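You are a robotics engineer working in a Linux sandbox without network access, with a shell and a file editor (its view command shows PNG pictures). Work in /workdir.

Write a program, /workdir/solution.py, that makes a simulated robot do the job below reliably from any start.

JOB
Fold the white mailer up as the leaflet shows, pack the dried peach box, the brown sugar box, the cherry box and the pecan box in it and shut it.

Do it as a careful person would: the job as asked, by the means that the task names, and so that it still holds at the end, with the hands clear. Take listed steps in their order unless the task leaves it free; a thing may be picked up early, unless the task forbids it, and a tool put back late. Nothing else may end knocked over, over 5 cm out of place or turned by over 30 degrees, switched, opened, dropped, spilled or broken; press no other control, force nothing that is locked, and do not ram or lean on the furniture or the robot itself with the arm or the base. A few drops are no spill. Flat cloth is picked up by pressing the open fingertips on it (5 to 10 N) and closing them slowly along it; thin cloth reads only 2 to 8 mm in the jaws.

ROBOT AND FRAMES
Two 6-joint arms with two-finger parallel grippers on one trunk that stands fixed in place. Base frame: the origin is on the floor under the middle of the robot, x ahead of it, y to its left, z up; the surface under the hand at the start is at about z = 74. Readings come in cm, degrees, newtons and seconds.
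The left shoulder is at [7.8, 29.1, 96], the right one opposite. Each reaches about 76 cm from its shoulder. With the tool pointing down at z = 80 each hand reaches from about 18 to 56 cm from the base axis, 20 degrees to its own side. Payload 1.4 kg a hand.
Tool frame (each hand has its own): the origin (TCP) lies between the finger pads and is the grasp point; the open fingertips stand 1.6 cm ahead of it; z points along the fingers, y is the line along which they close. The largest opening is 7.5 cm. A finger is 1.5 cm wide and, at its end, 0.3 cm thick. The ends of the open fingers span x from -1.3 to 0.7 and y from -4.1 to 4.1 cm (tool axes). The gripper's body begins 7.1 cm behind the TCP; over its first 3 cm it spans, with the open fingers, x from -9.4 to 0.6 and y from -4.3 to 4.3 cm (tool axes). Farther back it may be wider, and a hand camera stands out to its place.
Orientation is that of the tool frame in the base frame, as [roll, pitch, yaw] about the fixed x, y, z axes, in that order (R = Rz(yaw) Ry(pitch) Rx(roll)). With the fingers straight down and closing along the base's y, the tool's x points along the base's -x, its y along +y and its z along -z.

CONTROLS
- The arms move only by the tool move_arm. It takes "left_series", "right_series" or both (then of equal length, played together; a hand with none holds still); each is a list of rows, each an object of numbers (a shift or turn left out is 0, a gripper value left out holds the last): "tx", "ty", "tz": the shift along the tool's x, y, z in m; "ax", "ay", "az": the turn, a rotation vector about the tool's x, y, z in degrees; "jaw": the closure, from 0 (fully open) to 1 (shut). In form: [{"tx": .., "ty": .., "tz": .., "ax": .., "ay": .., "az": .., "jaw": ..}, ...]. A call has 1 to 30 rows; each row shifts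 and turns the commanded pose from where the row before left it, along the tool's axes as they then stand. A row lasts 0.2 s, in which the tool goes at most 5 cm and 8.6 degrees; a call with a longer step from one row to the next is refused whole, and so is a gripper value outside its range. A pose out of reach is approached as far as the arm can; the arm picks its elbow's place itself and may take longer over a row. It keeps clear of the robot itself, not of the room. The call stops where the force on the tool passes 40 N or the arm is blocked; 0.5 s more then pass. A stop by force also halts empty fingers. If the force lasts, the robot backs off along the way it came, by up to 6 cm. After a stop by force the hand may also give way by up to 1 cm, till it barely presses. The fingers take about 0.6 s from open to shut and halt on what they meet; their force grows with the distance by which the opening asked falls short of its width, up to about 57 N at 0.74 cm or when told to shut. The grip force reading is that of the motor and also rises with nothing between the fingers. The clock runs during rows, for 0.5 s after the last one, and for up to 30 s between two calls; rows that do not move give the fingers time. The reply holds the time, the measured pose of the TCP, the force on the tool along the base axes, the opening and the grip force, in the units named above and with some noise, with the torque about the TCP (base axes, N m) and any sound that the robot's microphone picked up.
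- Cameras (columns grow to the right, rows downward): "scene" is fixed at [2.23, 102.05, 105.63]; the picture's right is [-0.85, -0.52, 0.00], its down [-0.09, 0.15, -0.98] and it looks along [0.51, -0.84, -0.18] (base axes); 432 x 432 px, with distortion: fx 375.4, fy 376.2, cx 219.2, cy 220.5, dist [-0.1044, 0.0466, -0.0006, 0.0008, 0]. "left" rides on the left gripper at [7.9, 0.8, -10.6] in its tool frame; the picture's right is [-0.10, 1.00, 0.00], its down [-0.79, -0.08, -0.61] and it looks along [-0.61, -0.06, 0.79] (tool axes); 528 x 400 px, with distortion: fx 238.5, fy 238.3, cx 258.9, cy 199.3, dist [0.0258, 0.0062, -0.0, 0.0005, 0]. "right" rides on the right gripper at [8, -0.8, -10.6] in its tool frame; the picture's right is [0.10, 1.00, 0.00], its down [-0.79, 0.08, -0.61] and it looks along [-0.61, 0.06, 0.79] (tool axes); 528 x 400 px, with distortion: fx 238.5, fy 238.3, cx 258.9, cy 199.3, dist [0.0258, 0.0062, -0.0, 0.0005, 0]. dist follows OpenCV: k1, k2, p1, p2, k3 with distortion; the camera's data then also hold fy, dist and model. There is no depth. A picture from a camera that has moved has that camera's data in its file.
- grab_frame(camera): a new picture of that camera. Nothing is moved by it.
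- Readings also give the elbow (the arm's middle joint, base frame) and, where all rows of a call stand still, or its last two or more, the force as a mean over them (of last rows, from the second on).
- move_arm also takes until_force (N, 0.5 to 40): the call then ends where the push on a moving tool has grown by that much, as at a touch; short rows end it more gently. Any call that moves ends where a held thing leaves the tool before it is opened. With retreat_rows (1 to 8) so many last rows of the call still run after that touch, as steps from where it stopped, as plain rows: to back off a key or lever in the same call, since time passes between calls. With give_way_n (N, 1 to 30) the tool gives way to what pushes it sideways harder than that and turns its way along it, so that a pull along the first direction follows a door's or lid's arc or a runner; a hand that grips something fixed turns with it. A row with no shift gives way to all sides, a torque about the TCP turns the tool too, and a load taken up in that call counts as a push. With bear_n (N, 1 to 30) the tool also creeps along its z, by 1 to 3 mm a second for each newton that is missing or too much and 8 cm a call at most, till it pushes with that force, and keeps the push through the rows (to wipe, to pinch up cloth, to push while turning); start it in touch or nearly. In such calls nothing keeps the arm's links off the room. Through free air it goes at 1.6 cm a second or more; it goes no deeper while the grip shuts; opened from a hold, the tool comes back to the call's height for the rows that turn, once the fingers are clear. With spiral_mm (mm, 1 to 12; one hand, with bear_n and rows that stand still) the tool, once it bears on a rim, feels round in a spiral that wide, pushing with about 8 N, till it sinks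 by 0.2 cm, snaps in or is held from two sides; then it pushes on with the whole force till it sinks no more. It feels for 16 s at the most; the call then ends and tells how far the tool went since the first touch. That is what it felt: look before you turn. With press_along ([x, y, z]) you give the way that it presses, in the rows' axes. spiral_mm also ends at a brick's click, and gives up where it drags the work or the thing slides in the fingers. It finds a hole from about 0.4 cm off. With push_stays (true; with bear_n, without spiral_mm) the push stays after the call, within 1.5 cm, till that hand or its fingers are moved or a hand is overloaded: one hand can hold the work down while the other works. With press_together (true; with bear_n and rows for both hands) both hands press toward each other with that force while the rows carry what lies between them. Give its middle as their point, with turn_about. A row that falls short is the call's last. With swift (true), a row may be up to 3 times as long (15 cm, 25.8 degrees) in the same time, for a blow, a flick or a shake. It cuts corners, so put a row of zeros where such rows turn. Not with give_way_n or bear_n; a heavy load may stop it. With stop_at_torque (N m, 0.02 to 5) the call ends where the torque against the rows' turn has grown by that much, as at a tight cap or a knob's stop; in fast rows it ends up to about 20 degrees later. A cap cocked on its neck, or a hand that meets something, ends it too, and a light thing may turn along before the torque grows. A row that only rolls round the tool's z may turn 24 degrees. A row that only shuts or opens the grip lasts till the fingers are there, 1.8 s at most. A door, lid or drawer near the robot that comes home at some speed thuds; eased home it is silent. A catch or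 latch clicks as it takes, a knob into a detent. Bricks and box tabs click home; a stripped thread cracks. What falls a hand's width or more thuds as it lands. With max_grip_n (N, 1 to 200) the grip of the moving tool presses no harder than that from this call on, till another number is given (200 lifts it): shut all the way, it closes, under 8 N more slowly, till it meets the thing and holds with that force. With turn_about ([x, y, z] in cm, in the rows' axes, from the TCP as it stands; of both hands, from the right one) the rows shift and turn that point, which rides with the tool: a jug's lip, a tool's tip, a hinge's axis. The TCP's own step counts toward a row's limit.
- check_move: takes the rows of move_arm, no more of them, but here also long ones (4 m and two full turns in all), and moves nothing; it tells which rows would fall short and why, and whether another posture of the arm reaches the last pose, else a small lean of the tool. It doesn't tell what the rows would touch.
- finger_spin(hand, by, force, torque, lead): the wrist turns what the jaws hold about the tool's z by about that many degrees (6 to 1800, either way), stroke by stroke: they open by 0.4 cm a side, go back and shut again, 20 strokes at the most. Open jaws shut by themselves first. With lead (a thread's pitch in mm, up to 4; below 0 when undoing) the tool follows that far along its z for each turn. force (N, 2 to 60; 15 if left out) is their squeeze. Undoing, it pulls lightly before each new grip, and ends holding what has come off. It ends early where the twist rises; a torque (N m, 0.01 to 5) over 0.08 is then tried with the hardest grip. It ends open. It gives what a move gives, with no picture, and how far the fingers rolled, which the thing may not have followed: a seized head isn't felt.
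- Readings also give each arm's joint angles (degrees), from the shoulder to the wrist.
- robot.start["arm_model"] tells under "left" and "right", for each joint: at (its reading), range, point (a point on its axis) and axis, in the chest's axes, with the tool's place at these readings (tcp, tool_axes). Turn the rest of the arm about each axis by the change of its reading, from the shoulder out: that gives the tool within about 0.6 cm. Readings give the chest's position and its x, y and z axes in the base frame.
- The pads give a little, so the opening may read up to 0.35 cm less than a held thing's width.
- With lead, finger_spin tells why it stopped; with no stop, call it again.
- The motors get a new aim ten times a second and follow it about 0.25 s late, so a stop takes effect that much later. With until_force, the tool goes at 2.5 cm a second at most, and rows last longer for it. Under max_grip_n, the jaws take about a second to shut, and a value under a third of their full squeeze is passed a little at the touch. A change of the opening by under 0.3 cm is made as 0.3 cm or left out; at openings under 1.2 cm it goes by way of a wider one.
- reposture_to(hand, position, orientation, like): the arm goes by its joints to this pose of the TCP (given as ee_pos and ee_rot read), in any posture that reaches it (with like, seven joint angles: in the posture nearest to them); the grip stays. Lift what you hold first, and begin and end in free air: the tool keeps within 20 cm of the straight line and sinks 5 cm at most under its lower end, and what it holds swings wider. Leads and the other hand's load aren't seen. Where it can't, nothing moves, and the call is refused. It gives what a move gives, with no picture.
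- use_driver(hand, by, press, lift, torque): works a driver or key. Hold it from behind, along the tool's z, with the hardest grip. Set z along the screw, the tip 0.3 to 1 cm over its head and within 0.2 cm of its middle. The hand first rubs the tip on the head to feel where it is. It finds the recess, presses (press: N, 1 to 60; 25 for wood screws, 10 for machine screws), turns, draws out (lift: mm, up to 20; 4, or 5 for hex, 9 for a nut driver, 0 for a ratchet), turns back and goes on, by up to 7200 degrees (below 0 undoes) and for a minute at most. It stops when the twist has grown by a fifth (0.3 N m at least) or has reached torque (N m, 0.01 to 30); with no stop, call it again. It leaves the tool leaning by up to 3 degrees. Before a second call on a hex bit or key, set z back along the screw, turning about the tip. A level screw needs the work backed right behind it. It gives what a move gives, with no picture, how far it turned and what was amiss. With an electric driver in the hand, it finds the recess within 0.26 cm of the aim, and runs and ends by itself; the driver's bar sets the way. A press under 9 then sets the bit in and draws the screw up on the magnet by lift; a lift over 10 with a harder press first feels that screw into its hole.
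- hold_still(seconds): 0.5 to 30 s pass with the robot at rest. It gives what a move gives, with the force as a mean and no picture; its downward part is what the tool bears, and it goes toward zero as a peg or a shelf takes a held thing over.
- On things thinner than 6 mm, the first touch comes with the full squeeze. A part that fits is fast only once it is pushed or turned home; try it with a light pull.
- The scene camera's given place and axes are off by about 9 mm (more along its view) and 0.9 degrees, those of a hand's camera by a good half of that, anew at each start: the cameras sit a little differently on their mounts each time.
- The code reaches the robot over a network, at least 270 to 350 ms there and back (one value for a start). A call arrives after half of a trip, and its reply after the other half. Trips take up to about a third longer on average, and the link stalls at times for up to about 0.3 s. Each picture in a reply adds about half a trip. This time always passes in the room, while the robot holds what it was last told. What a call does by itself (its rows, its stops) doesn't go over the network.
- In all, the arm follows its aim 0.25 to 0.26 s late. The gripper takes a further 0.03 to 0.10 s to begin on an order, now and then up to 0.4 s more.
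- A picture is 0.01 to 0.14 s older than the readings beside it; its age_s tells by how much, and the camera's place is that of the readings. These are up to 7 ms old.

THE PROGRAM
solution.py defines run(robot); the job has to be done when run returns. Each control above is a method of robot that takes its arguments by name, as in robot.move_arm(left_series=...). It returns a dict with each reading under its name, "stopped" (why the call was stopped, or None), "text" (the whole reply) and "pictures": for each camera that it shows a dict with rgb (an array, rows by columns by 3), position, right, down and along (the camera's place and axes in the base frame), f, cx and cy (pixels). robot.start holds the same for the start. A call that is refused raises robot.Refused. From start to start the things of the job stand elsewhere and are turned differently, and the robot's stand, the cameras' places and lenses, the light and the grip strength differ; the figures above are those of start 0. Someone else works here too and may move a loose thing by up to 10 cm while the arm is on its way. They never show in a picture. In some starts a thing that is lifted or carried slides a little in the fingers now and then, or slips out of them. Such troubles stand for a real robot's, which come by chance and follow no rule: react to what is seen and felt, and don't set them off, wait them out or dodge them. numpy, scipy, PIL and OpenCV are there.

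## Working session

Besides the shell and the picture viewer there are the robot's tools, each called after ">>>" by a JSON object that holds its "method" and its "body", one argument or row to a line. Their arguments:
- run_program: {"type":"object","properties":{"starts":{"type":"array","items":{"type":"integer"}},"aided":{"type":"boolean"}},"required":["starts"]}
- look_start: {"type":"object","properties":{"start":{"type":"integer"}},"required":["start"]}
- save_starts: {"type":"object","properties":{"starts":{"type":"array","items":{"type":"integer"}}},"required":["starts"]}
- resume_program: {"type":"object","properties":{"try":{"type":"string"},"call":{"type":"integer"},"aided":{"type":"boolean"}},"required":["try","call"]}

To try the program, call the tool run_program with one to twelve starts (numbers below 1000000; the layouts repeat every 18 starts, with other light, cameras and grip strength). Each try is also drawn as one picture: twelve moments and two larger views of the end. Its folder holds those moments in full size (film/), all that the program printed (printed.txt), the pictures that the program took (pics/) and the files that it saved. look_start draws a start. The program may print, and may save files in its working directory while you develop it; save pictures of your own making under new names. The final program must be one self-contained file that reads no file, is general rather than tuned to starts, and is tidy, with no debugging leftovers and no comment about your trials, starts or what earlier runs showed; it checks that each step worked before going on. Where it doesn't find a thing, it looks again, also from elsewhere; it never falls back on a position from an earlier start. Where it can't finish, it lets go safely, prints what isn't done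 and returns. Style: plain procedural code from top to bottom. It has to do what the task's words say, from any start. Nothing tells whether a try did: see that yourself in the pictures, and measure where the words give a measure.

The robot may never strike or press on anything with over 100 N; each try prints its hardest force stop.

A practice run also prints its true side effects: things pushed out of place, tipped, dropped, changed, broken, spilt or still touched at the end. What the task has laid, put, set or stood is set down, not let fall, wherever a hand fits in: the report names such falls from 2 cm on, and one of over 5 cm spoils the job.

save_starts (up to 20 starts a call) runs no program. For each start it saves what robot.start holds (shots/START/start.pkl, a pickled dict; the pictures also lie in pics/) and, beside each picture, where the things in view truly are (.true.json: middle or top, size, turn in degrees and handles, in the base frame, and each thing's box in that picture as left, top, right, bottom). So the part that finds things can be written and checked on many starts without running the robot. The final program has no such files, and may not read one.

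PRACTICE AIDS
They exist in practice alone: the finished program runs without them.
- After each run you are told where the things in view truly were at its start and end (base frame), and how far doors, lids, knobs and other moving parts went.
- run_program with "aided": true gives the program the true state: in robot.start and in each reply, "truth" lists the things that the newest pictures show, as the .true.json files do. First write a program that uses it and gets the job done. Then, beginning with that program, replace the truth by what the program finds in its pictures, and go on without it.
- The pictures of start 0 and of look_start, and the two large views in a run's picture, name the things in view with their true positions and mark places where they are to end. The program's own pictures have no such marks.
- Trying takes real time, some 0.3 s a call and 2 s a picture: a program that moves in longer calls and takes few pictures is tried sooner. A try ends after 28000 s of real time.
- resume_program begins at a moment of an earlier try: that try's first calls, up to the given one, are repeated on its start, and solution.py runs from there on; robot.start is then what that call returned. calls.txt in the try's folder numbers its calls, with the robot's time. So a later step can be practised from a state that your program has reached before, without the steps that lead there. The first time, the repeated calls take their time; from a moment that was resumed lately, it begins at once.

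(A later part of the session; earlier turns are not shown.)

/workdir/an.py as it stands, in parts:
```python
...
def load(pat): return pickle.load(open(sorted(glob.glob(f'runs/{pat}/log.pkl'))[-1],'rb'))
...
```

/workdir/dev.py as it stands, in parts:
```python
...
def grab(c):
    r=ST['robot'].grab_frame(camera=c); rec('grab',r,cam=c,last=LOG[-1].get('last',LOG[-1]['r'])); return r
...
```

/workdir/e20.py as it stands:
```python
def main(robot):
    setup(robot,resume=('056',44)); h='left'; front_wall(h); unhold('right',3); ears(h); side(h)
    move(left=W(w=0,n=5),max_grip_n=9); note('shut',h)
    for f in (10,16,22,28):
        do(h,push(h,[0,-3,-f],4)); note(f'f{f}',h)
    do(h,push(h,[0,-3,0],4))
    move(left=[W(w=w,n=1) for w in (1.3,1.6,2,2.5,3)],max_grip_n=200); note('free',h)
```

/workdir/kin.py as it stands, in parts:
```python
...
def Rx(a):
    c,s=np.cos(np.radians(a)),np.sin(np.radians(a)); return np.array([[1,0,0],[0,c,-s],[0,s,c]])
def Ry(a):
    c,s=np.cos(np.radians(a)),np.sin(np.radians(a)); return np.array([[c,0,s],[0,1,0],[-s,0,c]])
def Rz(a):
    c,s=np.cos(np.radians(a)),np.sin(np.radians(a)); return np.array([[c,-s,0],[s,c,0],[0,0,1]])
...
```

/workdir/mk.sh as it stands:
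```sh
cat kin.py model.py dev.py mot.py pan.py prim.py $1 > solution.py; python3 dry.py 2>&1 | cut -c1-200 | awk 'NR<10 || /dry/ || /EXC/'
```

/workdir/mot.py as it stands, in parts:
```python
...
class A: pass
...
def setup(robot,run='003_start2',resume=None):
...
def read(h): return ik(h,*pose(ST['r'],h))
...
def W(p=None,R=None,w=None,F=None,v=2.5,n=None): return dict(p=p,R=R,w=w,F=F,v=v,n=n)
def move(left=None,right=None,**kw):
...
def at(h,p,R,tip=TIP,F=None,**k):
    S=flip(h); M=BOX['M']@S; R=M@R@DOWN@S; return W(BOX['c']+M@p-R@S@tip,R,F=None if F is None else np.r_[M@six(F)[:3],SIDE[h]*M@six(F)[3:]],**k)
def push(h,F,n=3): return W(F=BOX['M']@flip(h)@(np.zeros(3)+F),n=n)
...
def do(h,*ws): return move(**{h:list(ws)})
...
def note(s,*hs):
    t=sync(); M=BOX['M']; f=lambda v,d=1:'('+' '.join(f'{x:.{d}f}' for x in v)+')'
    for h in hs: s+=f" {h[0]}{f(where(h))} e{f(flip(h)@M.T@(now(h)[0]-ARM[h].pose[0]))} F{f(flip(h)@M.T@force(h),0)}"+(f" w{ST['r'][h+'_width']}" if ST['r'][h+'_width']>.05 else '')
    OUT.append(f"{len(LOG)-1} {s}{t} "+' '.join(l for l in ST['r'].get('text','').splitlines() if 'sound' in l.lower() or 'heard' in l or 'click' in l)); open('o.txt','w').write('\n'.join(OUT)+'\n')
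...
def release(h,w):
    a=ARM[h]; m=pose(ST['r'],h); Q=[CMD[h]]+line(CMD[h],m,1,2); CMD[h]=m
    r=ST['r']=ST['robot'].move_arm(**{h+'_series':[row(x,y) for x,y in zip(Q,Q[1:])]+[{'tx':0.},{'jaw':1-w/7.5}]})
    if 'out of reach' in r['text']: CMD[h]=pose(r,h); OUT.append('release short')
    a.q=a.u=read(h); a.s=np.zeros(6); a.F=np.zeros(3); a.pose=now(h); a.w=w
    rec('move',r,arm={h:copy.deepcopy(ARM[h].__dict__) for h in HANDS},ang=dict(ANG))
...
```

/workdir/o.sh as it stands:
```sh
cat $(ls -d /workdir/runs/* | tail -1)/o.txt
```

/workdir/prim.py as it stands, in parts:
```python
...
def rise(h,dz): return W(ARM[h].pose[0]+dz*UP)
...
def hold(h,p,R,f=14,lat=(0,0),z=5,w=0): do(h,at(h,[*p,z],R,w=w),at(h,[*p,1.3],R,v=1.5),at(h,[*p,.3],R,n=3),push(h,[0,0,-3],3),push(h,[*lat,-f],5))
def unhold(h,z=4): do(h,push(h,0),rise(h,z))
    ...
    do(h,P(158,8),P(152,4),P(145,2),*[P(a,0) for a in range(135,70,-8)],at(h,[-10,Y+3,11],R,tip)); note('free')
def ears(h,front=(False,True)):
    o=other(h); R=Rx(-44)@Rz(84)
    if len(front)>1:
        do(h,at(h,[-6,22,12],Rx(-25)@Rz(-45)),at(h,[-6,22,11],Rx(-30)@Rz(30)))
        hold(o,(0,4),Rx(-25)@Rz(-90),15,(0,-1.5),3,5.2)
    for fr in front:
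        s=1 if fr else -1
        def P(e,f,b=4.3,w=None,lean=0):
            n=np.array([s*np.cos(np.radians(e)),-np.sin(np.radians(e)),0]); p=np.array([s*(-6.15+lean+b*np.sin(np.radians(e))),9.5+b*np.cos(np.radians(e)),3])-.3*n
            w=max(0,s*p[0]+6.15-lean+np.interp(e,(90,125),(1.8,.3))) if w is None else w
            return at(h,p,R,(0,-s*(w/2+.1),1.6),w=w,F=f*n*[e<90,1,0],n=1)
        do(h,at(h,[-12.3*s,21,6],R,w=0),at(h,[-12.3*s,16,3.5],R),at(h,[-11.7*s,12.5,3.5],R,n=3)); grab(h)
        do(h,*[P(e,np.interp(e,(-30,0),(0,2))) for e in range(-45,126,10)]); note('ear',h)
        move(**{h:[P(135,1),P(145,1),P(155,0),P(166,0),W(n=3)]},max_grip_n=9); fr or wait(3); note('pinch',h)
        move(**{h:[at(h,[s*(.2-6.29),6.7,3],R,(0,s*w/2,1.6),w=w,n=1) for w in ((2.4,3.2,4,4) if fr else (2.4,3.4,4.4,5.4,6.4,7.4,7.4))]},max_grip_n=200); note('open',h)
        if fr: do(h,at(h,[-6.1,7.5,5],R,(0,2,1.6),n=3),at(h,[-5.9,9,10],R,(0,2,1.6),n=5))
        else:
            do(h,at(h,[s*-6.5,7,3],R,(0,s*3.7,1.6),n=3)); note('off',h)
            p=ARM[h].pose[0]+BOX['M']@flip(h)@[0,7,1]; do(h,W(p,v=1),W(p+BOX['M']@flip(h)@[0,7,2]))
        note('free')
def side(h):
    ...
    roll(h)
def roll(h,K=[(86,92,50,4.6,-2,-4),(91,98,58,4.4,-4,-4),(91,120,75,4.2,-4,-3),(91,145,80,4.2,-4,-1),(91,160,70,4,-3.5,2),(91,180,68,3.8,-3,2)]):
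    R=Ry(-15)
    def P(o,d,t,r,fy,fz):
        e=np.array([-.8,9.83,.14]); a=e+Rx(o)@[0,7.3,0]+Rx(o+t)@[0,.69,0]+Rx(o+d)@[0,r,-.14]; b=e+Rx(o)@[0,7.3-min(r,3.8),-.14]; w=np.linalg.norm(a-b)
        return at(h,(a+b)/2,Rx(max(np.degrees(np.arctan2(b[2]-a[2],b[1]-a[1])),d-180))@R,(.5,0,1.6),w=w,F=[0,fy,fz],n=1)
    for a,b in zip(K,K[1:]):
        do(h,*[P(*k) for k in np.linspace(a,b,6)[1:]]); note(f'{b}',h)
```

```bash
cd /workdir && sh o.sh
```

```text
48 over l(-1.4 4.1 2.6) e(-0.3 -0.5 0.7) F(5 -0 -16) F=160 lfe=-71 rfe=-71 M[40.0, 0.0, 74.1] 1 t0 
49 waited l(-1.4 4.1 2.5) e(-0.3 -0.5 0.6) F(4 -0 -15) F=161 lfe=-76 rfe=-76 
50 free F=90 lfe=-40 rfe=-40 
56 ear l(4.5 7.1 2.9) e(-0.4 0.0 -0.2) F(0 -2 -1) w4.05 B=86 L=-47 lbe=126 M[39.9, -0.1, 74.1] 3 t0 
58 pinch l(5.8 6.0 2.6) e(0.1 0.6 -0.5) F(1 -3 -1) w1.75 B=84 L=-54 lbe=162 lW=30 
59 open l(2.5 7.3 2.2) e(0.1 0.3 -0.5) F(-1 -1 0) w7.45 B=90 lbe=93 lW=21 
60 off l(3.0 7.2 2.5) e(0.2 -0.1 -0.2) F(-0 1 1) w7.45 B=88 
61 free 
64 ear l(-4.7 7.6 2.8) e(-0.0 0.1 -0.1) F(0 -3 -1) w3.95 F=86 B=88 lfe=125 M[40.0, -0.2, 74.1] 3 t0 
65 pinch l(-6.0 5.8 2.8) e(-0.3 0.3 -0.1) F(0 -1 0) w1.4 F=87 lfe=168 
66 open l(-4.6 6.4 3.1) e(-0.4 -0.1 -0.0) F(1 1 0) w3.95 lfe=138 
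67 free F=91 lfe=86 
71 touch4 l(0.2 26.0 0.1) e(-0.3 0.9 -0.0) F(0 -8 -5) 
72 touch4 l(0.2 25.2 0.1) e(-0.3 0.1 -0.0) F(0 -8 -5) 
74 load l(0.2 25.1 0.2) e(-0.0 -0.1 0.0) F(0 -6 -6) 
75 pry l(0.2 21.9 6.4) e(-0.0 -0.3 -0.2) F(-0 -4 -2) lt=36 lI=20 
76 free lt=13 lI=5 
77 under l(0.2 23.5 0.2) e(-0.3 0.4 -0.1) F(1 -2 -2) 
78 (14, 45, 5.2, 40, -1, 1, 0) l(-0.1 20.5 6.7) e(0.2 0.0 0.0) F(0 -2 -1) lO=14 lt=29 lI=15 
79 (45, 48, 4.8, 35, -1.5, 0, 0) l(-0.2 15.3 10.9) e(0.1 -0.1 0.1) F(-0 -2 -2) F=89 lO=44 lt=32 lI=16 
80 (75, 52, 4.6, 22, -1.5, -1, 7.5) l(-0.4 11.7 10.7) e(-0.1 -0.9 0.4) F(-0 1 -1) w7.47 F=89 lfe=89 lO=82 lt=27 lI=13 
81 (86, 75, 4.6, 30, -1.5, -2, 7.5) l(-0.7 9.4 7.4) e(-0.4 0.2 -0.4) F(1 -3 -3) w7.47 lfe=90 lO=90 lt=52 lI=18 
82 (88, 92, 4.6, 38, -1.5, -3, 7.5) l(-0.8 8.5 5.1) e(-0.5 0.3 -0.7) F(0 -1 -0) w7.47 lt=79 lI=18 
83 (91, 98, 58, 4.4, -4, -4) l(-0.8 7.4 5.2) e(-0.4 -0.0 -0.3) F(0 -4 -4) w6.28 lt=85 lI=15 
84 (91, 120, 75, 4.2, -4, -3) l(-0.9 7.7 4.4) e(-0.5 -0.0 -0.3) F(1 -5 -5) w4.85 lt=100 lI=22 
left the tool
86 (91, 145, 80, 4.2, -4, -1) l(-0.9 8.3 3.7) e(-0.5 0.0 -0.3) F(1 -4 -1) w3.35 lbe=91 lI=46 
87 (91, 160, 70, 4, -3.5, 2) l(-1.0 8.8 3.6) e(-0.6 -0.0 -0.3) F(0 -3 3) w2.27 lI=60 
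88 (91, 180, 68, 3.8, -3, 2) l(-0.8 8.8 3.9) e(-0.4 -0.5 -0.0) F(0 -2 1) w2.0 lbe=90 lO=89 lt=97 lI=66 M[40.0, -0.2, 74.2] 3 t1 
89 shut l(-0.8 8.9 3.7) e(-0.5 -0.5 -0.2) F(0 -2 3) w2.02 lt=96 lI=67 
90 f10 l(-0.8 8.8 3.7) e(-0.5 -0.6 -0.2) F(0 -2 -8) w2.02 
91 f16 l(-0.8 8.8 3.7) e(-0.5 -0.6 -0.2) F(0 -2 -14) w2.05 
92 f22 l(-0.8 8.7 3.6) e(-0.5 -0.7 -0.2) F(-0 -2 -20) w2.05 
93 f28 l(-1.2 8.8 2.8) e(-0.8 -0.6 -1.1) F(-1 -1 -22) w2.15 
95 free l(-0.6 8.3 3.7) e(-0.2 -1.0 -0.2) F(0 -1 0) w3.02 lt=91 lI=61 M[40.1, -0.2, 74.1] 3 t0 
```

```bash
cd /workdir && python3 - <<'E'
s=open('prim.py').read()
i=s.index("def roll(")
s=s[:i]+'''def straddle(h,d,t,r,phi,fy,fz,tx=0,dw=0):
    a=np.array([-.8,9.75,7.44])+Rx(90+t)@[0,.69,0]+Rx(90+d)@[0,r,-.14]; n=Rx(phi)[:,1]
    w=(9.89-a[1])/n[1] if phi<=0 else ([0,9.89,7.5]-a)@n
    return at(h,a+n*w/2,Rx(phi)@Ry(-15),(.5,0,1.6),w=w-dw,F=[0,fy,fz,tx,0,0],n=1)
def roll(h,K=[(97,78,4.6,-38,-2,-3),(122,98,4.4,-26,-3,-3),(140,100,4.6,-8,-3,-5),(150,100,5,16,-3,-6)]):
    for a,b in zip(K,K[1:]):
        do(h,*[straddle(h,*k) for k in np.linspace(a,b,7)[1:]]); note(f'{b}',h)
'''
open('prim.py','w').write(s)
open('e20.py','w').write('''def main(robot):
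    setup(robot,resume=('060',82)); h='left'; o='right'; unhold(o,2); hold(o,(0,8),Rx(-35)@Rz(-90),12,(0,-1.5),2,5.2); roll(h)
    roll(h,[(150,100,5,16,-3,-6,0,0),(163,100,5,18,-3,-2,10,0),(172,80,5,18,-3,-2,50,.2),(180,70,5,18,-3,-2,50,.3),(180,90,5,24,-3,-4,70,.2)])
    do(h,push(h,[0,-3,-3],4))
    move(left=[W(w=w,n=1) for w in (3,3.3,3.6,4,4.5)],max_grip_n=200); note('free',h)
''')
E
sh mk.sh e20.py
```

```text
dry ok 94
```

>>> {"method": "resume_program", "body": {
  "try": "060_start2",
  "call": 82,
  "aided": true
}}

```text
start 2: the program ran to its end; ended at 262 s after 14 calls; force stops 0; side effects: gift is still touched; gift left side is still touched; gift left inner is still touched; picture: runs/061_start2/film.png
truly, at the start (base frame, cm): white mailer middle [39.0, 1.5, 74.1], turned -98.0 degrees; dried peach box middle [56.1, 38.4, 75.2], turned -106.0 degrees; white mailer inside top [39.4, 1.5, 74.3], turned -98.0 degrees; brown sugar box middle [49.1, -33.2, 75.2], turned 78.0 degrees; cherry box middle [35.1, 34.0, 75.0], turned 117.0 degrees; pecan box middle [29.1, -28.4, 75.0], turned 1.0 degrees; white mailer left front ear middle [31.1, 15.0, 74.1], turned to -0.0 degrees (shut 90.0, open 0.0); white mailer right front ear middle [27.8, -9.3, 74.1], turned to -0.0 degrees (shut 90.0, open 0.0); white mailer left outer wall middle [40.9, 14.9, 74.1], turned to 0.0 degrees (shut 90.0, open 0.0); white mailer left wall top middle [41.4, 18.8, 74.1], turned to 0.0 degrees (shut 90.0, open 0.0); white mailer front wall middle [29.4, 2.8, 74.1], turned to 0.0 degrees (shut 90.0, open 0.0); white mailer left inner wall middle [41.9, 22.7, 74.1], turned to 0.0 degrees (shut 90.0, open 0.0); white mailer right outer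 wall middle [37.2, -11.9, 74.1], turned to -0.0 degrees (shut 90.0, open 0.0); white mailer right wall top middle [36.7, -15.8, 74.1], turned to 0.0 degrees (shut 90.0, open 0.0); white mailer right inner wall middle [36.2, -19.7, 74.1], turned to 0.0 degrees (shut 90.0, open 0.0); white mailer left back ear middle [50.3, 12.4, 74.1], turned to 0.0 degrees (shut 90.0, open 0.0)
truly, at the end (base frame, cm): white mailer middle [40.1, -0.2, 74.2], turned -88.0 degrees; dried peach box middle [56.1, 38.4, 75.2], turned -106.0 degrees; white mailer inside top [40.5, -0.2, 74.3], turned -88.0 degrees; brown sugar box middle [49.1, -33.2, 75.2], turned 78.0 degrees; cherry box middle [35.1, 34.0, 75.0], turned 117.0 degrees; pecan box middle [29.1, -28.4, 75.0], turned 1.0 degrees; white mailer left inner wall middle [39.8, 7.7, 78.3], turned to 87.0 degrees (shut 90.0, open 0.0); white mailer left outer wall middle [39.8, 9.6, 77.8], turned to 90.3 degrees (shut 90.0, open 0.0); white mailer left front ear middle [36.3, 9.1, 77.7], turned to 90.6 degrees (shut 90.0, open 0.0); white mailer left wall top middle [39.8, 9.2, 81.6], turned to 72.8 degrees (shut 90.0, open 0.0); white mailer left back ear middle [43.4, 9.4, 77.8], turned to 90.7 degrees (shut 90.0, open 0.0); white mailer right outer wall middle [40.7, -13.7, 74.2], turned to 0.6 degrees (shut 90.0, open 0.0); white mailer right wall top middle [40.8, -17.7, 74.2], turned to 0.4 degrees (shut 90.0, open 0.0); white mailer right front ear middle [32.6, -12.1, 77.6], turned to -40.0 degrees (shut 90.0, open 0.0); white mailer right back ear middle [48.9, -11.3, 77.5], turned to -45.2 degrees (shut 90.0, open 0.0); white mailer front wall middle [33.9, -0.4, 77.8], turned to 88.5 degrees (shut 90.0, open 0.0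)
truly, parts that move: white mailer left front ear turns from 90 (shut) to 0 (open) degrees: -0 at the start, -76.2 to 167.6 on the way, 90.6 at the end; white mailer right front ear turns from 90 (shut) to 0 (open) degrees: -0 at the start, -76.2 to 1.2 on the way, -40 at the end; white mailer left outer wall turns from 90 (shut) to 0 (open) degrees: 0 at the start, 0 to 90.4 on the way, 90.3 at the end; white mailer left wall top turns from 90 (shut) to 0 (open) degrees: 0 at the start, 0 to 99.2 on the way, 72.8 at the end; white mailer front wall turns from 90 (shut) to 0 (open) degrees: 0 at the start, 0 to 160.8 on the way, 88.5 at the end; white mailer left inner wall turns from 90 (shut) to 0 (open) degrees: 0 at the start, 0 to 109.4 on the way, 87 at the end; white mailer right outer wall turns from 90 (shut) to 0 (open) degrees: -0 at the start, -0 to 1.6 on the way, 0.6 at the end; white mailer right wall top turns from 90 (shut) to 0 (open) degrees: 0 at the start, 0 to 0.4 on the way, 0.4 at the end
```

```bash
cd /workdir && sh o.sh
```

```text
85 (122, 98, 4.4, -26, -3, -3) l(-0.8 7.6 3.7) e(-0.5 -0.0 -0.4) F(0 -2 -0) w5.12 lt=98 lI=28 
86 (140, 100, 4.6, -8, -3, -5) l(-0.7 7.8 2.9) e(-0.4 -0.1 -0.8) F(-0 -2 -1) w4.05 lbe=92 lt=99 lI=46 
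87 (150, 100, 5, 16, -3, -6) l(-0.8 8.6 2.4) e(-0.4 -0.0 -1.4) F(-0 -3 -1) w4.75 lfe=92 lt=90 lI=67 
88 (163, 100, 5, 18, -3, -2, 10, 0) l(-0.8 9.1 2.7) e(-0.4 -0.2 -0.6) F(0 -3 2) w3.8 lfe=93 lbe=93 lt=89 lI=75 M[40.0, -0.2, 74.3] 3 t1 
left the tool
90 (172, 80, 5, 18, -3, -2, 50, 0.2) l(-0.8 9.5 2.9) e(-0.4 -0.2 -0.3) F(0 -1 2) w2.8 lfe=92 lbe=92 lt=71 lI=102 M[40.0, -0.2, 74.3] 3 t1 
left the tool
left the tool
93 (180, 70, 5, 18, -3, -2, 50, 0.3) l(-0.8 9.6 3.7) e(-0.2 -0.4 0.6) F(0 -1 1) w2.0 B=87 lfe=91 lbe=91 lt=69 lI=109 rO=1 M[40.1, -0.2, 74.4] 2 t1 
94 (180, 90, 5, 24, -3, -4, 70, 0.2) l(-0.6 10.0 3.5) e(-0.2 -0.3 0.3) F(1 -1 -2) w2.73 lI=109 rO=1 
96 free l(-0.3 9.0 3.2) e(0.0 -1.2 0.0) F(1 -2 -3) w4.53 lt=73 lI=87 
```

```bash
cd /workdir && grep -l "lI=1[01][0-9]" runs/*/o.txt; cat > tt.py <<'E'
import pickle,sys,glob,numpy as np
for run in sys.argv[1:]:
    L=pickle.load(open(glob.glob(f'runs/{run}*/log.pkl')[0],'rb')); A={}
    for i,e in enumerate(L):
        t=e['r'].get('truth',[]); t=t if isinstance(t,list) else t['things']
        for x in t:
            if 'now' in x: A[x['name'][13:]]=x['now']
        for s in ('left',):
          if A.get(s+' inner wall',0)+A.get(s+' wall top',0)>170:
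            O,t,I=[A[s+' '+k] for k in ('outer wall','wall top','inner wall')]; r=np.radians
            y=9.83+7.3*np.cos(r(O))+.69*np.cos(r(O+t))+7.38*np.cos(r(O+t+I)); z=.14+7.3*np.sin(r(O))+.69*np.sin(r(O+t))+7.38*np.sin(r(O+t+I))
            print(run,i,O,t,I,'d',round(t+I,1),'tab y %.2f z %.2f'%(y,z),'w',e['r'].get('left_width'),e['r'].get('left_gripper_force'),A['front wall'],A['back wall'])
E
python3 tt.py $(grep -l "lI=1[01][0-9]" runs/*/o.txt | cut -c6-8)
```

```text
runs/051_start2/o.txt
runs/053_start2/o.txt
runs/054_start2/o.txt
runs/061_start2/o.txt
051 85 90.5 70.5 103.1 d 173.6 tab y 8.36 z 0.32 w 1.27 27.5 82.7 82.7
051 86 90.5 70.1 104.0 d 174.1 tab y 8.42 z 0.32 w None None 82.7 82.7
051 87 90.5 69.5 105.3 d 174.8 tab y 8.51 z 0.32 w None None 82.7 82.7
051 88 90.3 68.6 111.4 d 180.0 tab y 9.19 z 0.31 w 0.85 55.7 82.9 82.9
053 85 90.5 70.5 103.1 d 173.6 tab y 8.36 z 0.32 w 1.27 27.5 82.7 82.7
053 86 90.5 69.8 104.6 d 174.4 tab y 8.46 z 0.32 w 1.27 7.1 82.7 82.7
053 87 90.5 69.7 104.6 d 174.3 tab y 8.45 z 0.32 w 1.27 7.3 82.7 82.7
053 88 90.5 69.7 104.7 d 174.4 tab y 8.46 z 0.32 w 1.27 6.8 82.8 82.8
053 89 90.5 69.6 104.9 d 174.5 tab y 8.47 z 0.32 w 1.3 9.0 82.8 82.8
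053 90 90.5 69.4 105.4 d 174.8 tab y 8.51 z 0.32 w 1.3 8.2 82.8 82.8
053 91 90.5 69.2 105.9 d 175.1 tab y 8.55 z 0.32 w 1.3 7.9 82.8 82.8
053 92 90.0 68.3 111.6 d 179.9 tab y 9.18 z 0.32 w 0.93 10.0 82.9 82.9
053 93 90.0 68.3 111.7 d 180.0 tab y 9.19 z 0.32 w 0.93 9.6 82.9 82.9
053 94 90.1 68.3 111.7 d 180.0 tab y 9.19 z 0.31 w 0.93 9.5 82.9 82.9
053 95 90.1 68.3 111.7 d 180.0 tab y 9.19 z 0.31 w 0.93 10.3 82.9 82.9
053 96 90.1 68.3 111.7 d 180.0 tab y 9.19 z 0.31 w 0.9 9.5 82.9 82.9
053 97 90.0 68.5 111.5 d 180.0 tab y 9.19 z 0.31 w 0.9 9.3 82.9 82.9
053 98 90.0 68.0 112.0 d 180.0 tab y 9.19 z 0.32 w 0.93 9.5 82.9 83.1
053 99 89.6 63.9 108.2 d 172.1 tab y 8.20 z 0.44 w 1.62 1.3 82.9 82.4
054 86 90.6 72.2 99.8 d 172.0 tab y 8.14 z 0.33 w 1.35 31.8 82.7 82.7
054 87 90.5 70.2 103.8 d 174.0 tab y 8.41 z 0.32 w 1.23 55.4 82.7 82.7
054 88 90.3 68.7 111.3 d 180.0 tab y 9.19 z 0.31 w 0.85 55.8 82.9 82.9
054 89 90.3 68.7 111.3 d 180.0 tab y 9.19 z 0.31 w 0.85 55.8 82.9 82.9
061 89 90.4 71.5 101.4 d 172.9 tab y 8.26 z 0.32 w 2.8 7.2 88.6 87.0
061 90 90.4 71.1 102.1 d 173.2 tab y 8.30 z 0.32 w 2.8 6.6 88.6 87.0
061 91 90.4 68.7 108.6 d 177.3 tab y 8.84 z 0.31 w 2.45 7.1 88.6 87.0
061 92 90.0 69.5 106.4 d 175.9 tab y 8.66 z 0.32 w 2.2 1.4 88.6 86.8
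061 93 90.4 68.7 109.4 d 178.1 tab y 8.94 z 0.31 w 2.0 5.0 88.6 86.7
061 94 90.4 68.7 108.7 d 177.4 tab y 8.85 z 0.31 w 2.73 7.0 88.5 86.6
061 95 90.4 68.7 109.3 d 178.0 tab y 8.93 z 0.31 w 2.7 6.3 88.5 86.6
```

```bash
cd /workdir && cat > e20.py <<'E'
def main(robot):
    setup(robot,resume=('061',93)); h='left'; o='right'
    def G(phi,fz,tx,z=2.9): return at(h,np.array([-.8,9.43,z])+[0,2.2*np.sin(np.radians(phi)),0],Rx(phi)@Ry(-15),(.5,0,1.6),w=0,F=[0,-3,fz,tx,0,0],n=4)
    move(left=[G(10,-3,50),G(0,-3,20)],max_grip_n=15); note('flat',h)
    for phi in (5,10,15,20):
        do(h,G(phi,-8,80)); note(f'phi{phi}',h)
    do(h,push(h,[0,-3,-3],4)); note('rel',h)
    move(left=[W(w=w,n=1) for w in (2.5,3,3.3,3.6,4,4.5)],max_grip_n=200); note('free',h)
E
sh mk.sh e20.py
```

```text
dry ok 101
```

>>> {"method": "resume_program", "body": {
  "try": "061_start2",
  "call": 93,
  "aided": true
}}

```text
start 2: the program ran to its end; ended at 269 s after 7 calls; force stops 0; side effects: gift is still touched; gift left side is still touched; picture: runs/062_start2/film.png
truly, at the start (base frame, cm): white mailer middle [39.0, 1.5, 74.1], turned -98.0 degrees; dried peach box middle [56.1, 38.4, 75.2], turned -106.0 degrees; white mailer inside top [39.4, 1.5, 74.3], turned -98.0 degrees; brown sugar box middle [49.1, -33.2, 75.2], turned 78.0 degrees; cherry box middle [35.1, 34.0, 75.0], turned 117.0 degrees; pecan box middle [29.1, -28.4, 75.0], turned 1.0 degrees; white mailer left front ear middle [31.1, 15.0, 74.1], turned to -0.0 degrees (shut 90.0, open 0.0); white mailer right front ear middle [27.8, -9.3, 74.1], turned to -0.0 degrees (shut 90.0, open 0.0); white mailer left outer wall middle [40.9, 14.9, 74.1], turned to 0.0 degrees (shut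 90.0, open 0.0); white mailer left wall top middle [41.4, 18.8, 74.1], turned to 0.0 degrees (shut 90.0, open 0.0); white mailer front wall middle [29.4, 2.8, 74.1], turned to 0.0 degrees (shut 90.0, open 0.0); white mailer left inner wall middle [41.9, 22.7, 74.1], turned to 0.0 degrees (shut 90.0, open 0.0); white mailer right outer wall middle [37.2, -11.9, 74.1], turned to -0.0 degrees (shut 90.0, open 0.0); white mailer right wall top middle [36.7, -15.8, 74.1], turned to 0.0 degrees (shut 90.0, open 0.0); white mailer right inner wall middle [36.2, -19.7, 74.1], turned to 0.0 degrees (shut 90.0, open 0.0); white mailer left back ear middle [50.3, 12.4, 74.1], turned to 0.0 degrees (shut 90.0, open 0.0)
truly, at the end (base frame, cm): white mailer middle [40.2, -0.2, 74.2], turned -88.0 degrees; dried peach box middle [56.1, 38.4, 75.2], turned -106.0 degrees; white mailer inside top [40.6, -0.2, 74.3], turned -88.0 degrees; brown sugar box middle [49.1, -33.2, 75.2], turned 78.0 degrees; cherry box middle [35.1, 34.0, 75.0], turned 117.0 degrees; pecan box middle [29.1, -28.4, 75.0], turned 1.0 degrees; white mailer left inner wall middle [39.8, 8.9, 77.9], turned to 96.8 degrees (shut 90.0, open 0.0); white mailer left outer wall middle [39.8, 9.6, 77.8], turned to 90.3 degrees (shut 90.0, open 0.0); white mailer left front ear middle [36.3, 9.2, 77.7], turned to 90.1 degrees (shut 90.0, open 0.0); white mailer left wall top middle [39.8, 9.2, 81.5], turned to 82.5 degrees (shut 90.0, open 0.0); white mailer right outer wall middle [40.7, -13.7, 74.2], turned to 0.5 degrees (shut 90.0, open 0.0); white mailer right wall top middle [40.8, -17.7, 74.2], turned to 0.4 degrees (shut 90.0, open 0.0); white mailer right front ear middle [32.6, -12.1, 77.6], turned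 to -40.0 degrees (shut 90.0, open 0.0); white mailer right back ear middle [48.9, -11.3, 77.6], turned to -45.2 degrees (shut 90.0, open 0.0); white mailer front wall middle [33.9, -0.4, 77.8], turned to 88.6 degrees (shut 90.0, open 0.0); white mailer back wall middle [46.5, 0.0, 77.8], turned to 87.8 degrees (shut 90.0, open 0.0)
truly, parts that move: white mailer left front ear turns from 90 (shut) to 0 (open) degrees: -0 at the start, -0 to 93.4 on the way, 90.1 at the end; white mailer right front ear turns from 90 (shut) to 0 (open) degrees: -0 at the start, -40 to -0 on the way, -40 at the end; white mailer left outer wall turns from 90 (shut) to 0 (open) degrees: 0 at the start, 0 to 90.4 on the way, 90.3 at the end; white mailer left wall top turns from 90 (shut) to 0 (open) degrees: 0 at the start, 0 to 99.2 on the way, 82.5 at the end; white mailer front wall turns from 90 (shut) to 0 (open) degrees: 0 at the start, 0 to 88.7 on the way, 88.6 at the end; white mailer left inner wall turns from 90 (shut) to 0 (open) degrees: 0 at the start, 0 to 109.4 on the way, 96.8 at the end; white mailer right outer wall turns from 90 (shut) to 0 (open) degrees: -0 at the start, -0 to 1.6 on the way, 0.5 at the end; white mailer right wall top turns from 90 (shut) to 0 (open) degrees: 0 at the start, 0 to 0.4 on the way, 0.4 at the end
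```

```bash
cd /workdir && sh o.sh; python3 tt.py 062
```

```text
94 flat l(-0.8 9.4 3.1) e(-0.2 -0.1 0.1) F(1 -2 -4) w0.93 B=87 lfe=90 lbe=90 lt=77 lI=103 M[40.1, -0.2, 74.1] 2 t0 
95 phi5 l(-0.6 9.4 3.0) e(-0.3 -0.2 0.0) F(-0 -0 -6) w1.02 lt=80 lI=101 heard: click, click
96 phi10 l(-0.6 9.6 3.0) e(-0.3 -0.1 -0.0) F(-0 -1 -4) w1.35 lt=81 lI=100 
97 phi15 l(-0.8 9.8 2.9) e(-0.3 -0.1 -0.1) F(-0 -1 -1) w1.73 lt=82 lI=99 M[40.2, -0.2, 74.1] 2 t0 
98 phi20 l(-0.8 10.0 2.8) e(-0.5 -0.2 -0.2) F(0 -2 0) w2.15 lt=82 lI=98 
99 rel l(-0.8 10.1 3.0) e(-0.5 -0.0 0.0) F(1 -4 -0) w2.2 
100 free l(-0.2 8.7 2.8) e(0.1 -1.3 -0.2) F(0 -2 -1) w4.53 B=88 lI=97 
062 89 90.4 71.5 101.4 d 172.9 tab y 8.26 z 0.32 w 2.8 7.2 88.6 87.0
062 90 90.4 71.1 102.1 d 173.2 tab y 8.30 z 0.32 w 2.8 6.6 88.6 87.0
062 91 90.4 68.7 108.6 d 177.3 tab y 8.84 z 0.31 w 2.45 7.1 88.6 87.0
062 92 90.0 69.5 106.4 d 175.9 tab y 8.66 z 0.32 w 2.2 1.4 88.6 86.8
062 93 90.4 68.7 109.4 d 178.1 tab y 8.94 z 0.31 w 2.0 5.0 88.6 86.7
062 94 90.2 77.1 103.2 d 180.3 tab y 9.20 z 0.21 w 0.93 14.4 88.6 86.8
062 95 90.3 79.6 100.7 d 180.3 tab y 9.19 z 0.18 w 1.02 20.2 88.6 86.8
062 96 90.3 80.7 99.6 d 180.3 tab y 9.19 z 0.17 w 1.35 18.3 88.6 86.8
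062 97 90.4 81.5 98.8 d 180.3 tab y 9.19 z 0.16 w 1.73 21.5 88.6 86.8
062 98 90.4 82.3 98.0 d 180.3 tab y 9.18 z 0.15 w 2.15 19.6 88.6 86.9
062 99 90.3 82.5 97.8 d 180.3 tab y 9.18 z 0.15 w 2.2 17.7 88.7 86.9
062 100 90.3 82.5 96.8 d 179.3 tab y 9.06 z 0.15 w 4.53 1.8 88.6 87.8
```

```bash
cd /workdir && python3 - <<'E'
s=open('prim.py').read()
i=s.index("def roll(")
s=s[:i]+'''def clamp(h,phi,F,z=2.9,n=4): return at(h,[-.8,9.43+2.2*np.sin(np.radians(phi)),z],Rx(phi)@Ry(-15),(.5,0,1.6),w=0,F=F,n=n)
def roll(h):
    K=[(97,78,4.6,-38,-2,-3,0,0),(122,98,4.4,-26,-3,-3,0,0),(140,100,4.6,-8,-3,-5,0,0),(150,100,5,16,-3,-6,0,0),(163,100,5,18,-3,-3,10,0),(172,80,5,18,-3,-3,50,.2),(180,70,5,18,-3,-3,50,.3)]
    for a,b in zip(K,K[1:]):
        do(h,*[straddle(h,*k) for k in np.linspace(a,b,7)[1:]]); note(f'{b[0]}',h)
    move(**{h:[clamp(h,10,[0,-3,-3,50]),clamp(h,0,[0,-3,-3,20])]},max_grip_n=15); note('flat',h)
    do(h,clamp(h,5,[0,-3,-8,80]),clamp(h,12,[0,-3,-8,80])); note('click',h)
    do(h,clamp(h,0,[0,0,-10,0])); note('hold',h)
'''
s=s.replace('''def ears(h,front=(False,True)):''','def ears(h,first=True,front=(False,True)):').replace("        hold(o,(0,4),Rx(-25)@Rz(-90),15,(0,-1.5),3,5.2)","        first and hold(o,(0,4),Rx(-25)@Rz(-90),15,(0,-1.5),3,5.2)")
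open('prim.py','w').write(s)
open('e20.py','w').write('''def main(robot):
    setup(robot,resume=('062',96)); h='right'; o='left'
    do(o,clamp(o,0,[0,0,-10,0])); unhold(h,10); ears(h,False); side(h); grab('scene'); note('end')
''')
E
sh mk.sh e20.py
```

```text
ARMS 130 5 6 -2.5
ARMS 131 1 6 -2.5
ARMS 132 0 6 -1.6
ARMS 133 0 6 -1.0
ARMS 134 0 8 0.0
ARMS 135 7 8 1.0
dry ok 138
```

>>> {"method": "resume_program", "body": {
  "try": "062_start2",
  "call": 96,
  "aided": true
}}

```text
start 2: the program ran to its end; ended at 304 s after 14 calls; force stops 0; side effects: gift right front ear is still touched; gift left side is still touched; gift left inner is still touched; gift pecans is still touched; picture: runs/063_start2/film.png
truly, at the start (base frame, cm): white mailer middle [39.0, 1.5, 74.1], turned -98.0 degrees; dried peach box middle [56.1, 38.4, 75.2], turned -106.0 degrees; white mailer inside top [39.4, 1.5, 74.3], turned -98.0 degrees; brown sugar box middle [49.1, -33.2, 75.2], turned 78.0 degrees; cherry box middle [35.1, 34.0, 75.0], turned 117.0 degrees; pecan box middle [29.1, -28.4, 75.0], turned 1.0 degrees; white mailer left front ear middle [31.1, 15.0, 74.1], turned to -0.0 degrees (shut 90.0, open 0.0); white mailer right front ear middle [27.8, -9.3, 74.1], turned to -0.0 degrees (shut 90.0, open 0.0); white mailer left outer wall middle [40.9, 14.9, 74.1], turned to 0.0 degrees (shut 90.0, open 0.0); white mailer left wall top middle [41.4, 18.8, 74.1], turned to 0.0 degrees (shut 90.0, open 0.0); white mailer front wall middle [29.4, 2.8, 74.1], turned to 0.0 degrees (shut 90.0, open 0.0); white mailer left inner wall middle [41.9, 22.7, 74.1], turned to 0.0 degrees (shut 90.0, open 0.0); white mailer right outer wall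 middle [37.2, -11.9, 74.1], turned to -0.0 degrees (shut 90.0, open 0.0); white mailer right wall top middle [36.7, -15.8, 74.1], turned to 0.0 degrees (shut 90.0, open 0.0); white mailer right inner wall middle [36.2, -19.7, 74.1], turned to 0.0 degrees (shut 90.0, open 0.0); white mailer left back ear middle [50.3, 12.4, 74.1], turned to 0.0 degrees (shut 90.0, open 0.0)
truly, at the end (base frame, cm): white mailer middle [41.3, 1.2, 74.1], turned -83.0 degrees; dried peach box middle [56.1, 38.4, 75.2], turned -106.0 degrees; white mailer inside top [41.7, 1.3, 74.3], turned -83.0 degrees; brown sugar box middle [49.1, -33.2, 75.2], turned 78.0 degrees; cherry box middle [35.1, 34.0, 75.0], turned 117.0 degrees; pecan box middle [34.8, -21.1, 75.0], turned 4.0 degrees; white mailer left inner wall middle [40.1, 10.3, 78.0], turned to 99.3 degrees (shut 90.0, open 0.0); white mailer left outer wall middle [40.1, 11.0, 77.8], turned to 90.3 degrees (shut 90.0, open 0.0); white mailer left front ear middle [36.8, 10.2, 77.6], turned to 90.0 degrees (shut 90.0, open 0.0); white mailer left wall top middle [40.1, 10.6, 81.5], turned to 81.0 degrees (shut 90.0, open 0.0); white mailer right front ear middle [39.2, -8.8, 77.6], turned to 85.5 degrees (shut 90.0, open 0.0); white mailer right outer wall middle [43.0, -12.1, 74.2], turned to 0.1 degrees (shut 90.0, open 0.0); white mailer right wall top middle [43.5, -16.1, 74.2], turned to -0.0 degrees (shut 90.0, open 0.0); white mailer right back ear middle [45.9, -7.7, 77.7], turned to 89.9 degrees (shut 90.0, open 0.0); white mailer front wall middle [35.3, 0.5, 77.8], turned to 90.9 degrees (shut 90.0, open 0.0); white mailer back wall middle [47.4, 2.0, 77.8], turned to 89.8 degrees (shut 90.0, open 0.0)
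truly, parts that move: white mailer left front ear turns from 90 (shut) to 0 (open) degrees: -0 at the start, -0 to 90.9 on the way, 90 at the end; white mailer right front ear turns from 90 (shut) to 0 (open) degrees: -0 at the start, -40 to 85.7 on the way, 85.5 at the end; white mailer left outer wall turns from 90 (shut) to 0 (open) degrees: 0 at the start, 0 to 90.4 on the way, 90.3 at the end; white mailer left wall top turns from 90 (shut) to 0 (open) degrees: 0 at the start, 0 to 81 on the way, 81 at the end; white mailer front wall turns from 90 (shut) to 0 (open) degrees: 0 at the start, 0 to 90.9 on the way, 90.9 at the end; white mailer left inner wall turns from 90 (shut) to 0 (open) degrees: 0 at the start, 0 to 109.4 on the way, 99.3 at the end; white mailer right outer wall turns from 90 (shut) to 0 (open) degrees: -0 at the start, -0.8 to 1.2 on the way, 0.1 at the end; white mailer right wall top turns from 90 (shut) to 0 (open) degrees: 0 at the start, 0 to 0.4 on the way, -0 at the end
```

```bash
cd /workdir && sh o.sh
```

```text
102 ear r(4.5 7.5 2.4) e(-0.7 0.4 -0.7) F(1 -3 -1) w4.03 B=89 L=-53 lt=81 lI=100 rbe=125 rW=1 M[39.7, 0.0, 74.2] 0 t0 
104 pinch r(5.3 6.4 2.4) e(0.3 0.7 -0.7) F(-1 -2 -0) w1.88 B=88 L=-51 rbe=157 rO=-1 M[40.2, 0.1, 74.4] 3 t1 
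105 open r(2.6 7.1 2.0) e(-0.2 0.1 -0.7) F(-1 1 1) w7.4 B=90 lO=90 rbe=90 rO=-0 rW=3 M[39.9, 0.1, 74.2] 2 t0 
106 off r(2.5 7.4 2.1) e(-0.3 0.1 -0.6) F(-0 1 1) w7.4 rW=2 
107 free 
EXC 110 Stop('stopped in row 18 (right hand): the arm was blocked (hand on something outside); the commanded pose is now the measured one []') main:396>ears:363>do:210>move:163>send:187
```

```bash
cd /workdir && python3 - <<'E'
s=open('prim.py').read()
s=s.replace("    roll(h)\ndef straddle","def straddle")
open('prim.py','w').write(s)
open('e20.py','w').write('''def main(robot):
    setup(robot,resume=('062',96)); h='right'; o='left'
    do(o,clamp(o,0,[0,0,-3,0])); unhold(h,10); BOX['c']=BOX['c']+[0,8,0]; do(o,clamp(o,0,[0,2,-3,0],n=10),clamp(o,0,[0,0,-12,0])); note('moved',o); ears(h,False); side(h)
    release(o,4); do(o,rise(o,9),at(o,[-2,18,14],Ry(-15))); roll(h); release(h,4); do(h,rise(h,9),at(h,[-2,18,14],Ry(-15))); grab('scene'); note('end')
''')
E
sh mk.sh e20.py
```

```text
REACH 104 right [46.05  1.56 78.22] [ 23.14  53.6   94.33  11.    49.31 116.09]
REACH 104 right [46.05  1.56 78.22] [ 23.14  53.6   94.33  11.    49.31 116.09]
REACH 104 right [46.05  1.56 78.22] [ 23.14  53.6   94.33  11.    49.31 116.09]
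REACH 104 right [46.05  1.56 78.22] [ 23.14  53.6   94.33  11.    49.31 116.09]
REACH 111 right [35.75 -2.36 77.95] [ 23.64  39.99 127.02  -8.37  49.47 116.73]
REACH 111 right [35.84 -1.61 77.97] [ 24.8   40.29 126.33  -8.95  49.84 118.17]
REACH 111 right [35.86 -0.9  78.  ] [ 25.91  40.53 125.77  -9.53  50.21 119.53]
REACH 112 right [35.62 -0.29 78.01] [ 27.06  40.51 125.93 -10.59  50.62 120.94]
REACH 112 right [35.33  0.25 78.03] [ 28.11  40.42 126.29 -11.63  51.   122.21]
dry ok 143
```

>>> {"method": "resume_program", "body": {
  "try": "062_start2",
  "call": 96,
  "aided": true
}}

```text
start 2: the program ran to its end; ended at 361 s after 38 calls; force stops 0; side effects: gift right side is still touched; gift right inner is still touched; picture: runs/064_start2/film.png
truly, at the start (base frame, cm): white mailer middle [39.0, 1.5, 74.1], turned -98.0 degrees; dried peach box middle [56.1, 38.4, 75.2], turned -106.0 degrees; white mailer inside top [39.4, 1.5, 74.3], turned -98.0 degrees; brown sugar box middle [49.1, -33.2, 75.2], turned 78.0 degrees; cherry box middle [35.1, 34.0, 75.0], turned 117.0 degrees; pecan box middle [29.1, -28.4, 75.0], turned 1.0 degrees; white mailer left front ear middle [31.1, 15.0, 74.1], turned to -0.0 degrees (shut 90.0, open 0.0); white mailer right front ear middle [27.8, -9.3, 74.1], turned to -0.0 degrees (shut 90.0, open 0.0); white mailer left outer wall middle [40.9, 14.9, 74.1], turned to 0.0 degrees (shut 90.0, open 0.0); white mailer left wall top middle [41.4, 18.8, 74.1], turned to 0.0 degrees (shut 90.0, open 0.0); white mailer front wall middle [29.4, 2.8, 74.1], turned to 0.0 degrees (shut 90.0, open 0.0); white mailer left inner wall middle [41.9, 22.7, 74.1], turned to 0.0 degrees (shut 90.0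, open 0.0); white mailer right outer wall middle [37.2, -11.9, 74.1], turned to -0.0 degrees (shut 90.0, open 0.0); white mailer right wall top middle [36.7, -15.8, 74.1], turned to 0.0 degrees (shut 90.0, open 0.0); white mailer right inner wall middle [36.2, -19.7, 74.1], turned to 0.0 degrees (shut 90.0, open 0.0); white mailer left back ear middle [50.3, 12.4, 74.1], turned to 0.0 degrees (shut 90.0, open 0.0)
truly, at the end (base frame, cm): white mailer middle [40.6, 14.2, 74.1], turned -87.0 degrees; dried peach box middle [56.1, 38.4, 75.2], turned -106.0 degrees; white mailer inside top [41.0, 14.2, 74.3], turned -87.0 degrees; brown sugar box middle [49.1, -33.2, 75.2], turned 78.0 degrees; cherry box middle [35.1, 34.0, 75.0], turned 117.0 degrees; pecan box middle [29.1, -28.4, 75.0], turned 1.0 degrees; white mailer right inner wall middle [41.0, 6.5, 78.0], turned to 57.8 degrees (shut 90.0, open 0.0); white mailer right outer wall middle [41.1, 4.4, 77.8], turned to 89.9 degrees (shut 90.0, open 0.0); white mailer right front ear middle [37.7, 4.5, 77.7], turned to 89.6 degrees (shut 90.0, open 0.0); white mailer right wall top middle [41.1, 4.7, 81.4], turned to 98.8 degrees (shut 90.0, open 0.0); white mailer right back ear middle [44.5, 4.9, 77.7], turned to 89.9 degrees (shut 90.0, open 0.0); white mailer left wall top middle [40.1, 23.7, 81.5], turned to 81.2 degrees (shut 90.0, open 0.0); white mailer front wall middle [34.5, 13.8, 77.8], turned to 90.3 degrees (shut 90.0, open 0.0); white mailer back wall middle [46.8, 14.5, 77.8], turned to 89.0 degrees (shut 90.0, open 0.0); white mailer left front ear middle [36.7, 23.5, 77.7], turned to 89.6 degrees (shut 90.0, open 0.0); white mailer left outer wall middle [40.1, 24.0, 77.8], turned to 89.7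 degrees (shut 90.0, open 0.0)
truly, parts that move: white mailer left front ear turns from 90 (shut) to 0 (open) degrees: -0 at the start, -0 to 90.9 on the way, 89.6 at the end; white mailer right front ear turns from 90 (shut) to 0 (open) degrees: -0 at the start, -40 to 169.1 on the way, 89.6 at the end; white mailer left outer wall turns from 90 (shut) to 0 (open) degrees: 0 at the start, 0 to 90.4 on the way, 89.7 at the end; white mailer left wall top turns from 90 (shut) to 0 (open) degrees: 0 at the start, 0 to 81.2 on the way, 81.2 at the end; white mailer front wall turns from 90 (shut) to 0 (open) degrees: 0 at the start, 0 to 90.3 on the way, 90.3 at the end; white mailer left inner wall turns from 90 (shut) to 0 (open) degrees: 0 at the start, 0 to 109.4 on the way, 98.1 at the end; white mailer right outer wall turns from 90 (shut) to 0 (open) degrees: -0 at the start, -2 to 90.3 on the way, 89.9 at the end; white mailer right wall top turns from 90 (shut) to 0 (open) degrees: 0 at the start, -0.1 to 98.8 on the way, 98.8 at the end
REACH 104 right [45.    0.24 78.29] [ 22.13  50.93 100.     7.99  49.33 116.07]
REACH 104 right [45.26  0.75 78.27] [ 22.64  51.54  98.82   8.18  49.49 116.71]
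REACH 104 right [45.57  1.15 78.24] [ 22.99  52.19  97.45   8.61  49.6  117.15]
REACH 104 right [45.94  1.46 78.22] [ 23.18  52.91  95.96   9.21  49.66 117.39]
REACH 104 right [45.94  1.46 78.22] [ 23.18  52.91  95.96   9.21  49.66 117.39]
REACH 104 right [45.94  1.46 78.22] [ 23.18  52.91  95.96   9.21  49.66 117.39]
REACH 104 right [45.94  1.46 78.22] [ 23.18  52.91  95.96   9.21  49.66 117.39]
REACH 111 right [36.2  -1.58 77.97] [ 24.44  40.97 124.41  -6.6   49.39 116.48]
REACH 111 right [36.21 -0.87 78.  ] [ 25.54  41.19 123.9   -7.22  49.74 117.85]
REACH 112 right [36.3  -0.24 78.01] [ 26.31  41.81 122.24  -6.02  49.64 117.57]
REACH 112 right [35.99  0.28 78.03] [ 27.32  41.68 122.64  -7.06  49.98 118.64]
REACH 112 right [35.65  0.71 78.06] [ 28.22  41.36 123.24  -8.17  50.28 119.93]
REACH 112 right [35.24  1.04 78.08] [ 29.03  40.99 124.    -9.27  50.57 120.93]
REACH 112 right [35.24  1.04 78.08] [ 29.03  40.99 124.    -9.27  50.57 120.93]
REACH 112 right [35.24  1.04 78.08] [ 29.03  40.99 124.    -9.27  50.57 120.93]
REACH 112 right [35.24  1.04 78.08] [ 29.03  40.99 124.    -9.27  50.57 120.93]
REACH 113 right [36.15  0.06 78.24] [ 26.85  41.17 122.5   -6.19  49.82 118.25]
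REACH 113 right [36.55  0.11 78.27] [ 26.41  41.7  121.35  -5.28  49.64 117.81]
REACH 113 right [36.94  0.17 78.3 ] [ 26.21  42.11 120.26  -4.42  49.57 117.56]
REACH 113 right [36.94  0.17 78.3 ] [ 26.21  42.11 120.26  -4.42  49.57 117.56]
REACH 114 right [36.99 -0.09 78.96] [ 25.78  40.76 120.43  -2.88  49.43 117.02]
REACH 114 right [37.04 -0.36 79.63] [ 25.34  39.27 120.59  -1.31  49.3  116.47]
REACH 135 right [40.3   5.91 79.19] [ 50.16  82.11  -0.85  85.56 111.99  45.27]
```

```bash
cd /workdir && sh o.sh
```

```text
99 moved l(-0.5 9.4 2.9) e(-0.1 -0.1 -0.1) F(0 0 -12) w0.93 B=88 lt=81 lI=100 M[40.1, 7.7, 74.1] 2 t0 
103 ear r(4.2 7.6 2.3) e(-0.5 0.4 -0.8) F(0 -3 -0) w4.0 B=89 rbe=123 rW=1 M[40.1, 7.8, 74.2] 1 t0 
105 pinch r(5.5 6.3 2.0) e(0.1 0.7 -1.1) F(-1 -1 1) w1.62 L=-44 rbe=162 rO=-2 M[40.3, 7.9, 74.3] 3 t1 
106 open r(2.5 7.3 2.0) e(0.1 0.3 -0.7) F(-0 -1 0) w7.38 lO=90 rbe=91 rO=-0 
107 off r(2.6 7.5 2.1) e(-0.2 0.2 -0.6) F(-1 1 1) w7.38 
108 free 
111 ear r(-4.9 7.4 2.7) e(-0.1 -0.0 -0.2) F(-0 -1 0) w4.03 F=90 rfe=130 M[40.5, 8.0, 74.1] 4 t0 
112 pinch r(-6.1 5.8 2.3) e(-0.4 0.2 -0.6) F(-1 1 1) w1.6 rfe=169 M[40.5, 8.1, 74.1] 4 t0 
113 open r(-4.6 6.5 2.7) e(-0.4 -0.1 -0.5) F(0 1 1) w4.03 rfe=139 M[40.6, 8.1, 74.1] 4 t0 
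114 free rfe=88 M[40.7, 8.0, 74.1] 5 t0 
118 touch4 r(0.3 26.2 0.2) e(-0.2 1.0 0.1) F(1 -8 -5) M[40.6, 8.0, 74.1] 5 t0 
119 touch4 r(0.3 25.5 0.2) e(-0.2 0.4 0.1) F(1 -9 -6) 
121 load r(0.4 25.3 0.2) e(0.1 -0.2 0.1) F(-0 -5 -5) 
122 pry r(0.3 22.7 6.0) e(-0.1 0.2 -0.6) F(-1 -5 0) rt=21 rI=30 
123 free rt=6 rI=11 
124 under r(0.7 23.9 0.3) e(-0.2 0.8 -0.0) F(1 -4 -3) M[40.6, 8.0, 74.1] 4 t0 
125 (14, 45, 5.2, 40, -1, 1, 0) r(-0.2 20.6 6.6) e(-0.0 0.1 -0.1) F(0 -2 0) rO=14 rt=19 rI=27 M[40.5, 8.0, 74.2] 4 t0 
126 (45, 48, 4.8, 35, -1.5, 0, 0) r(-0.3 15.2 10.4) e(-0.0 -0.2 -0.3) F(-1 -0 0) rO=49 rt=18 rI=25 
127 (75, 52, 4.6, 22, -1.5, -1, 7.5) r(-0.5 11.8 10.2) e(-0.1 -0.8 -0.1) F(-1 1 0) w7.5 rfe=89 rO=88 rt=13 rI=20 
128 (86, 75, 4.6, 30, -1.5, -2, 7.5) r(-0.6 9.6 7.1) e(-0.3 0.5 -0.6) F(0 -3 -2) w7.5 rfe=90 rO=90 rt=44 rI=31 
129 (88, 92, 4.6, 38, -1.5, -3, 7.5) r(-0.8 8.4 5.0) e(-0.5 0.2 -0.7) F(0 -1 -1) w7.5 rt=70 rI=30 
132 122 r(-0.8 7.9 4.0) e(-0.3 -1.0 -0.1) F(-0 -0 -1) w4.97 rbe=90 rt=97 rI=28 M[40.6, 9.3, 74.1] 4 t0 
133 140 r(-0.7 8.3 3.1) e(-0.5 -1.8 -0.7) F(-0 1 -1) w4.0 rt=99 rI=47 M[40.5, 11.5, 74.1] 3 t0 
134 150 r(-0.6 8.5 1.9) e(-0.1 -2.6 -1.8) F(-0 0 -1) w4.38 rI=58 M[40.6, 14.2, 74.2] 3 t0 
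EXC 134 AssertionError() main:396>roll:389>do:210>move:161
```

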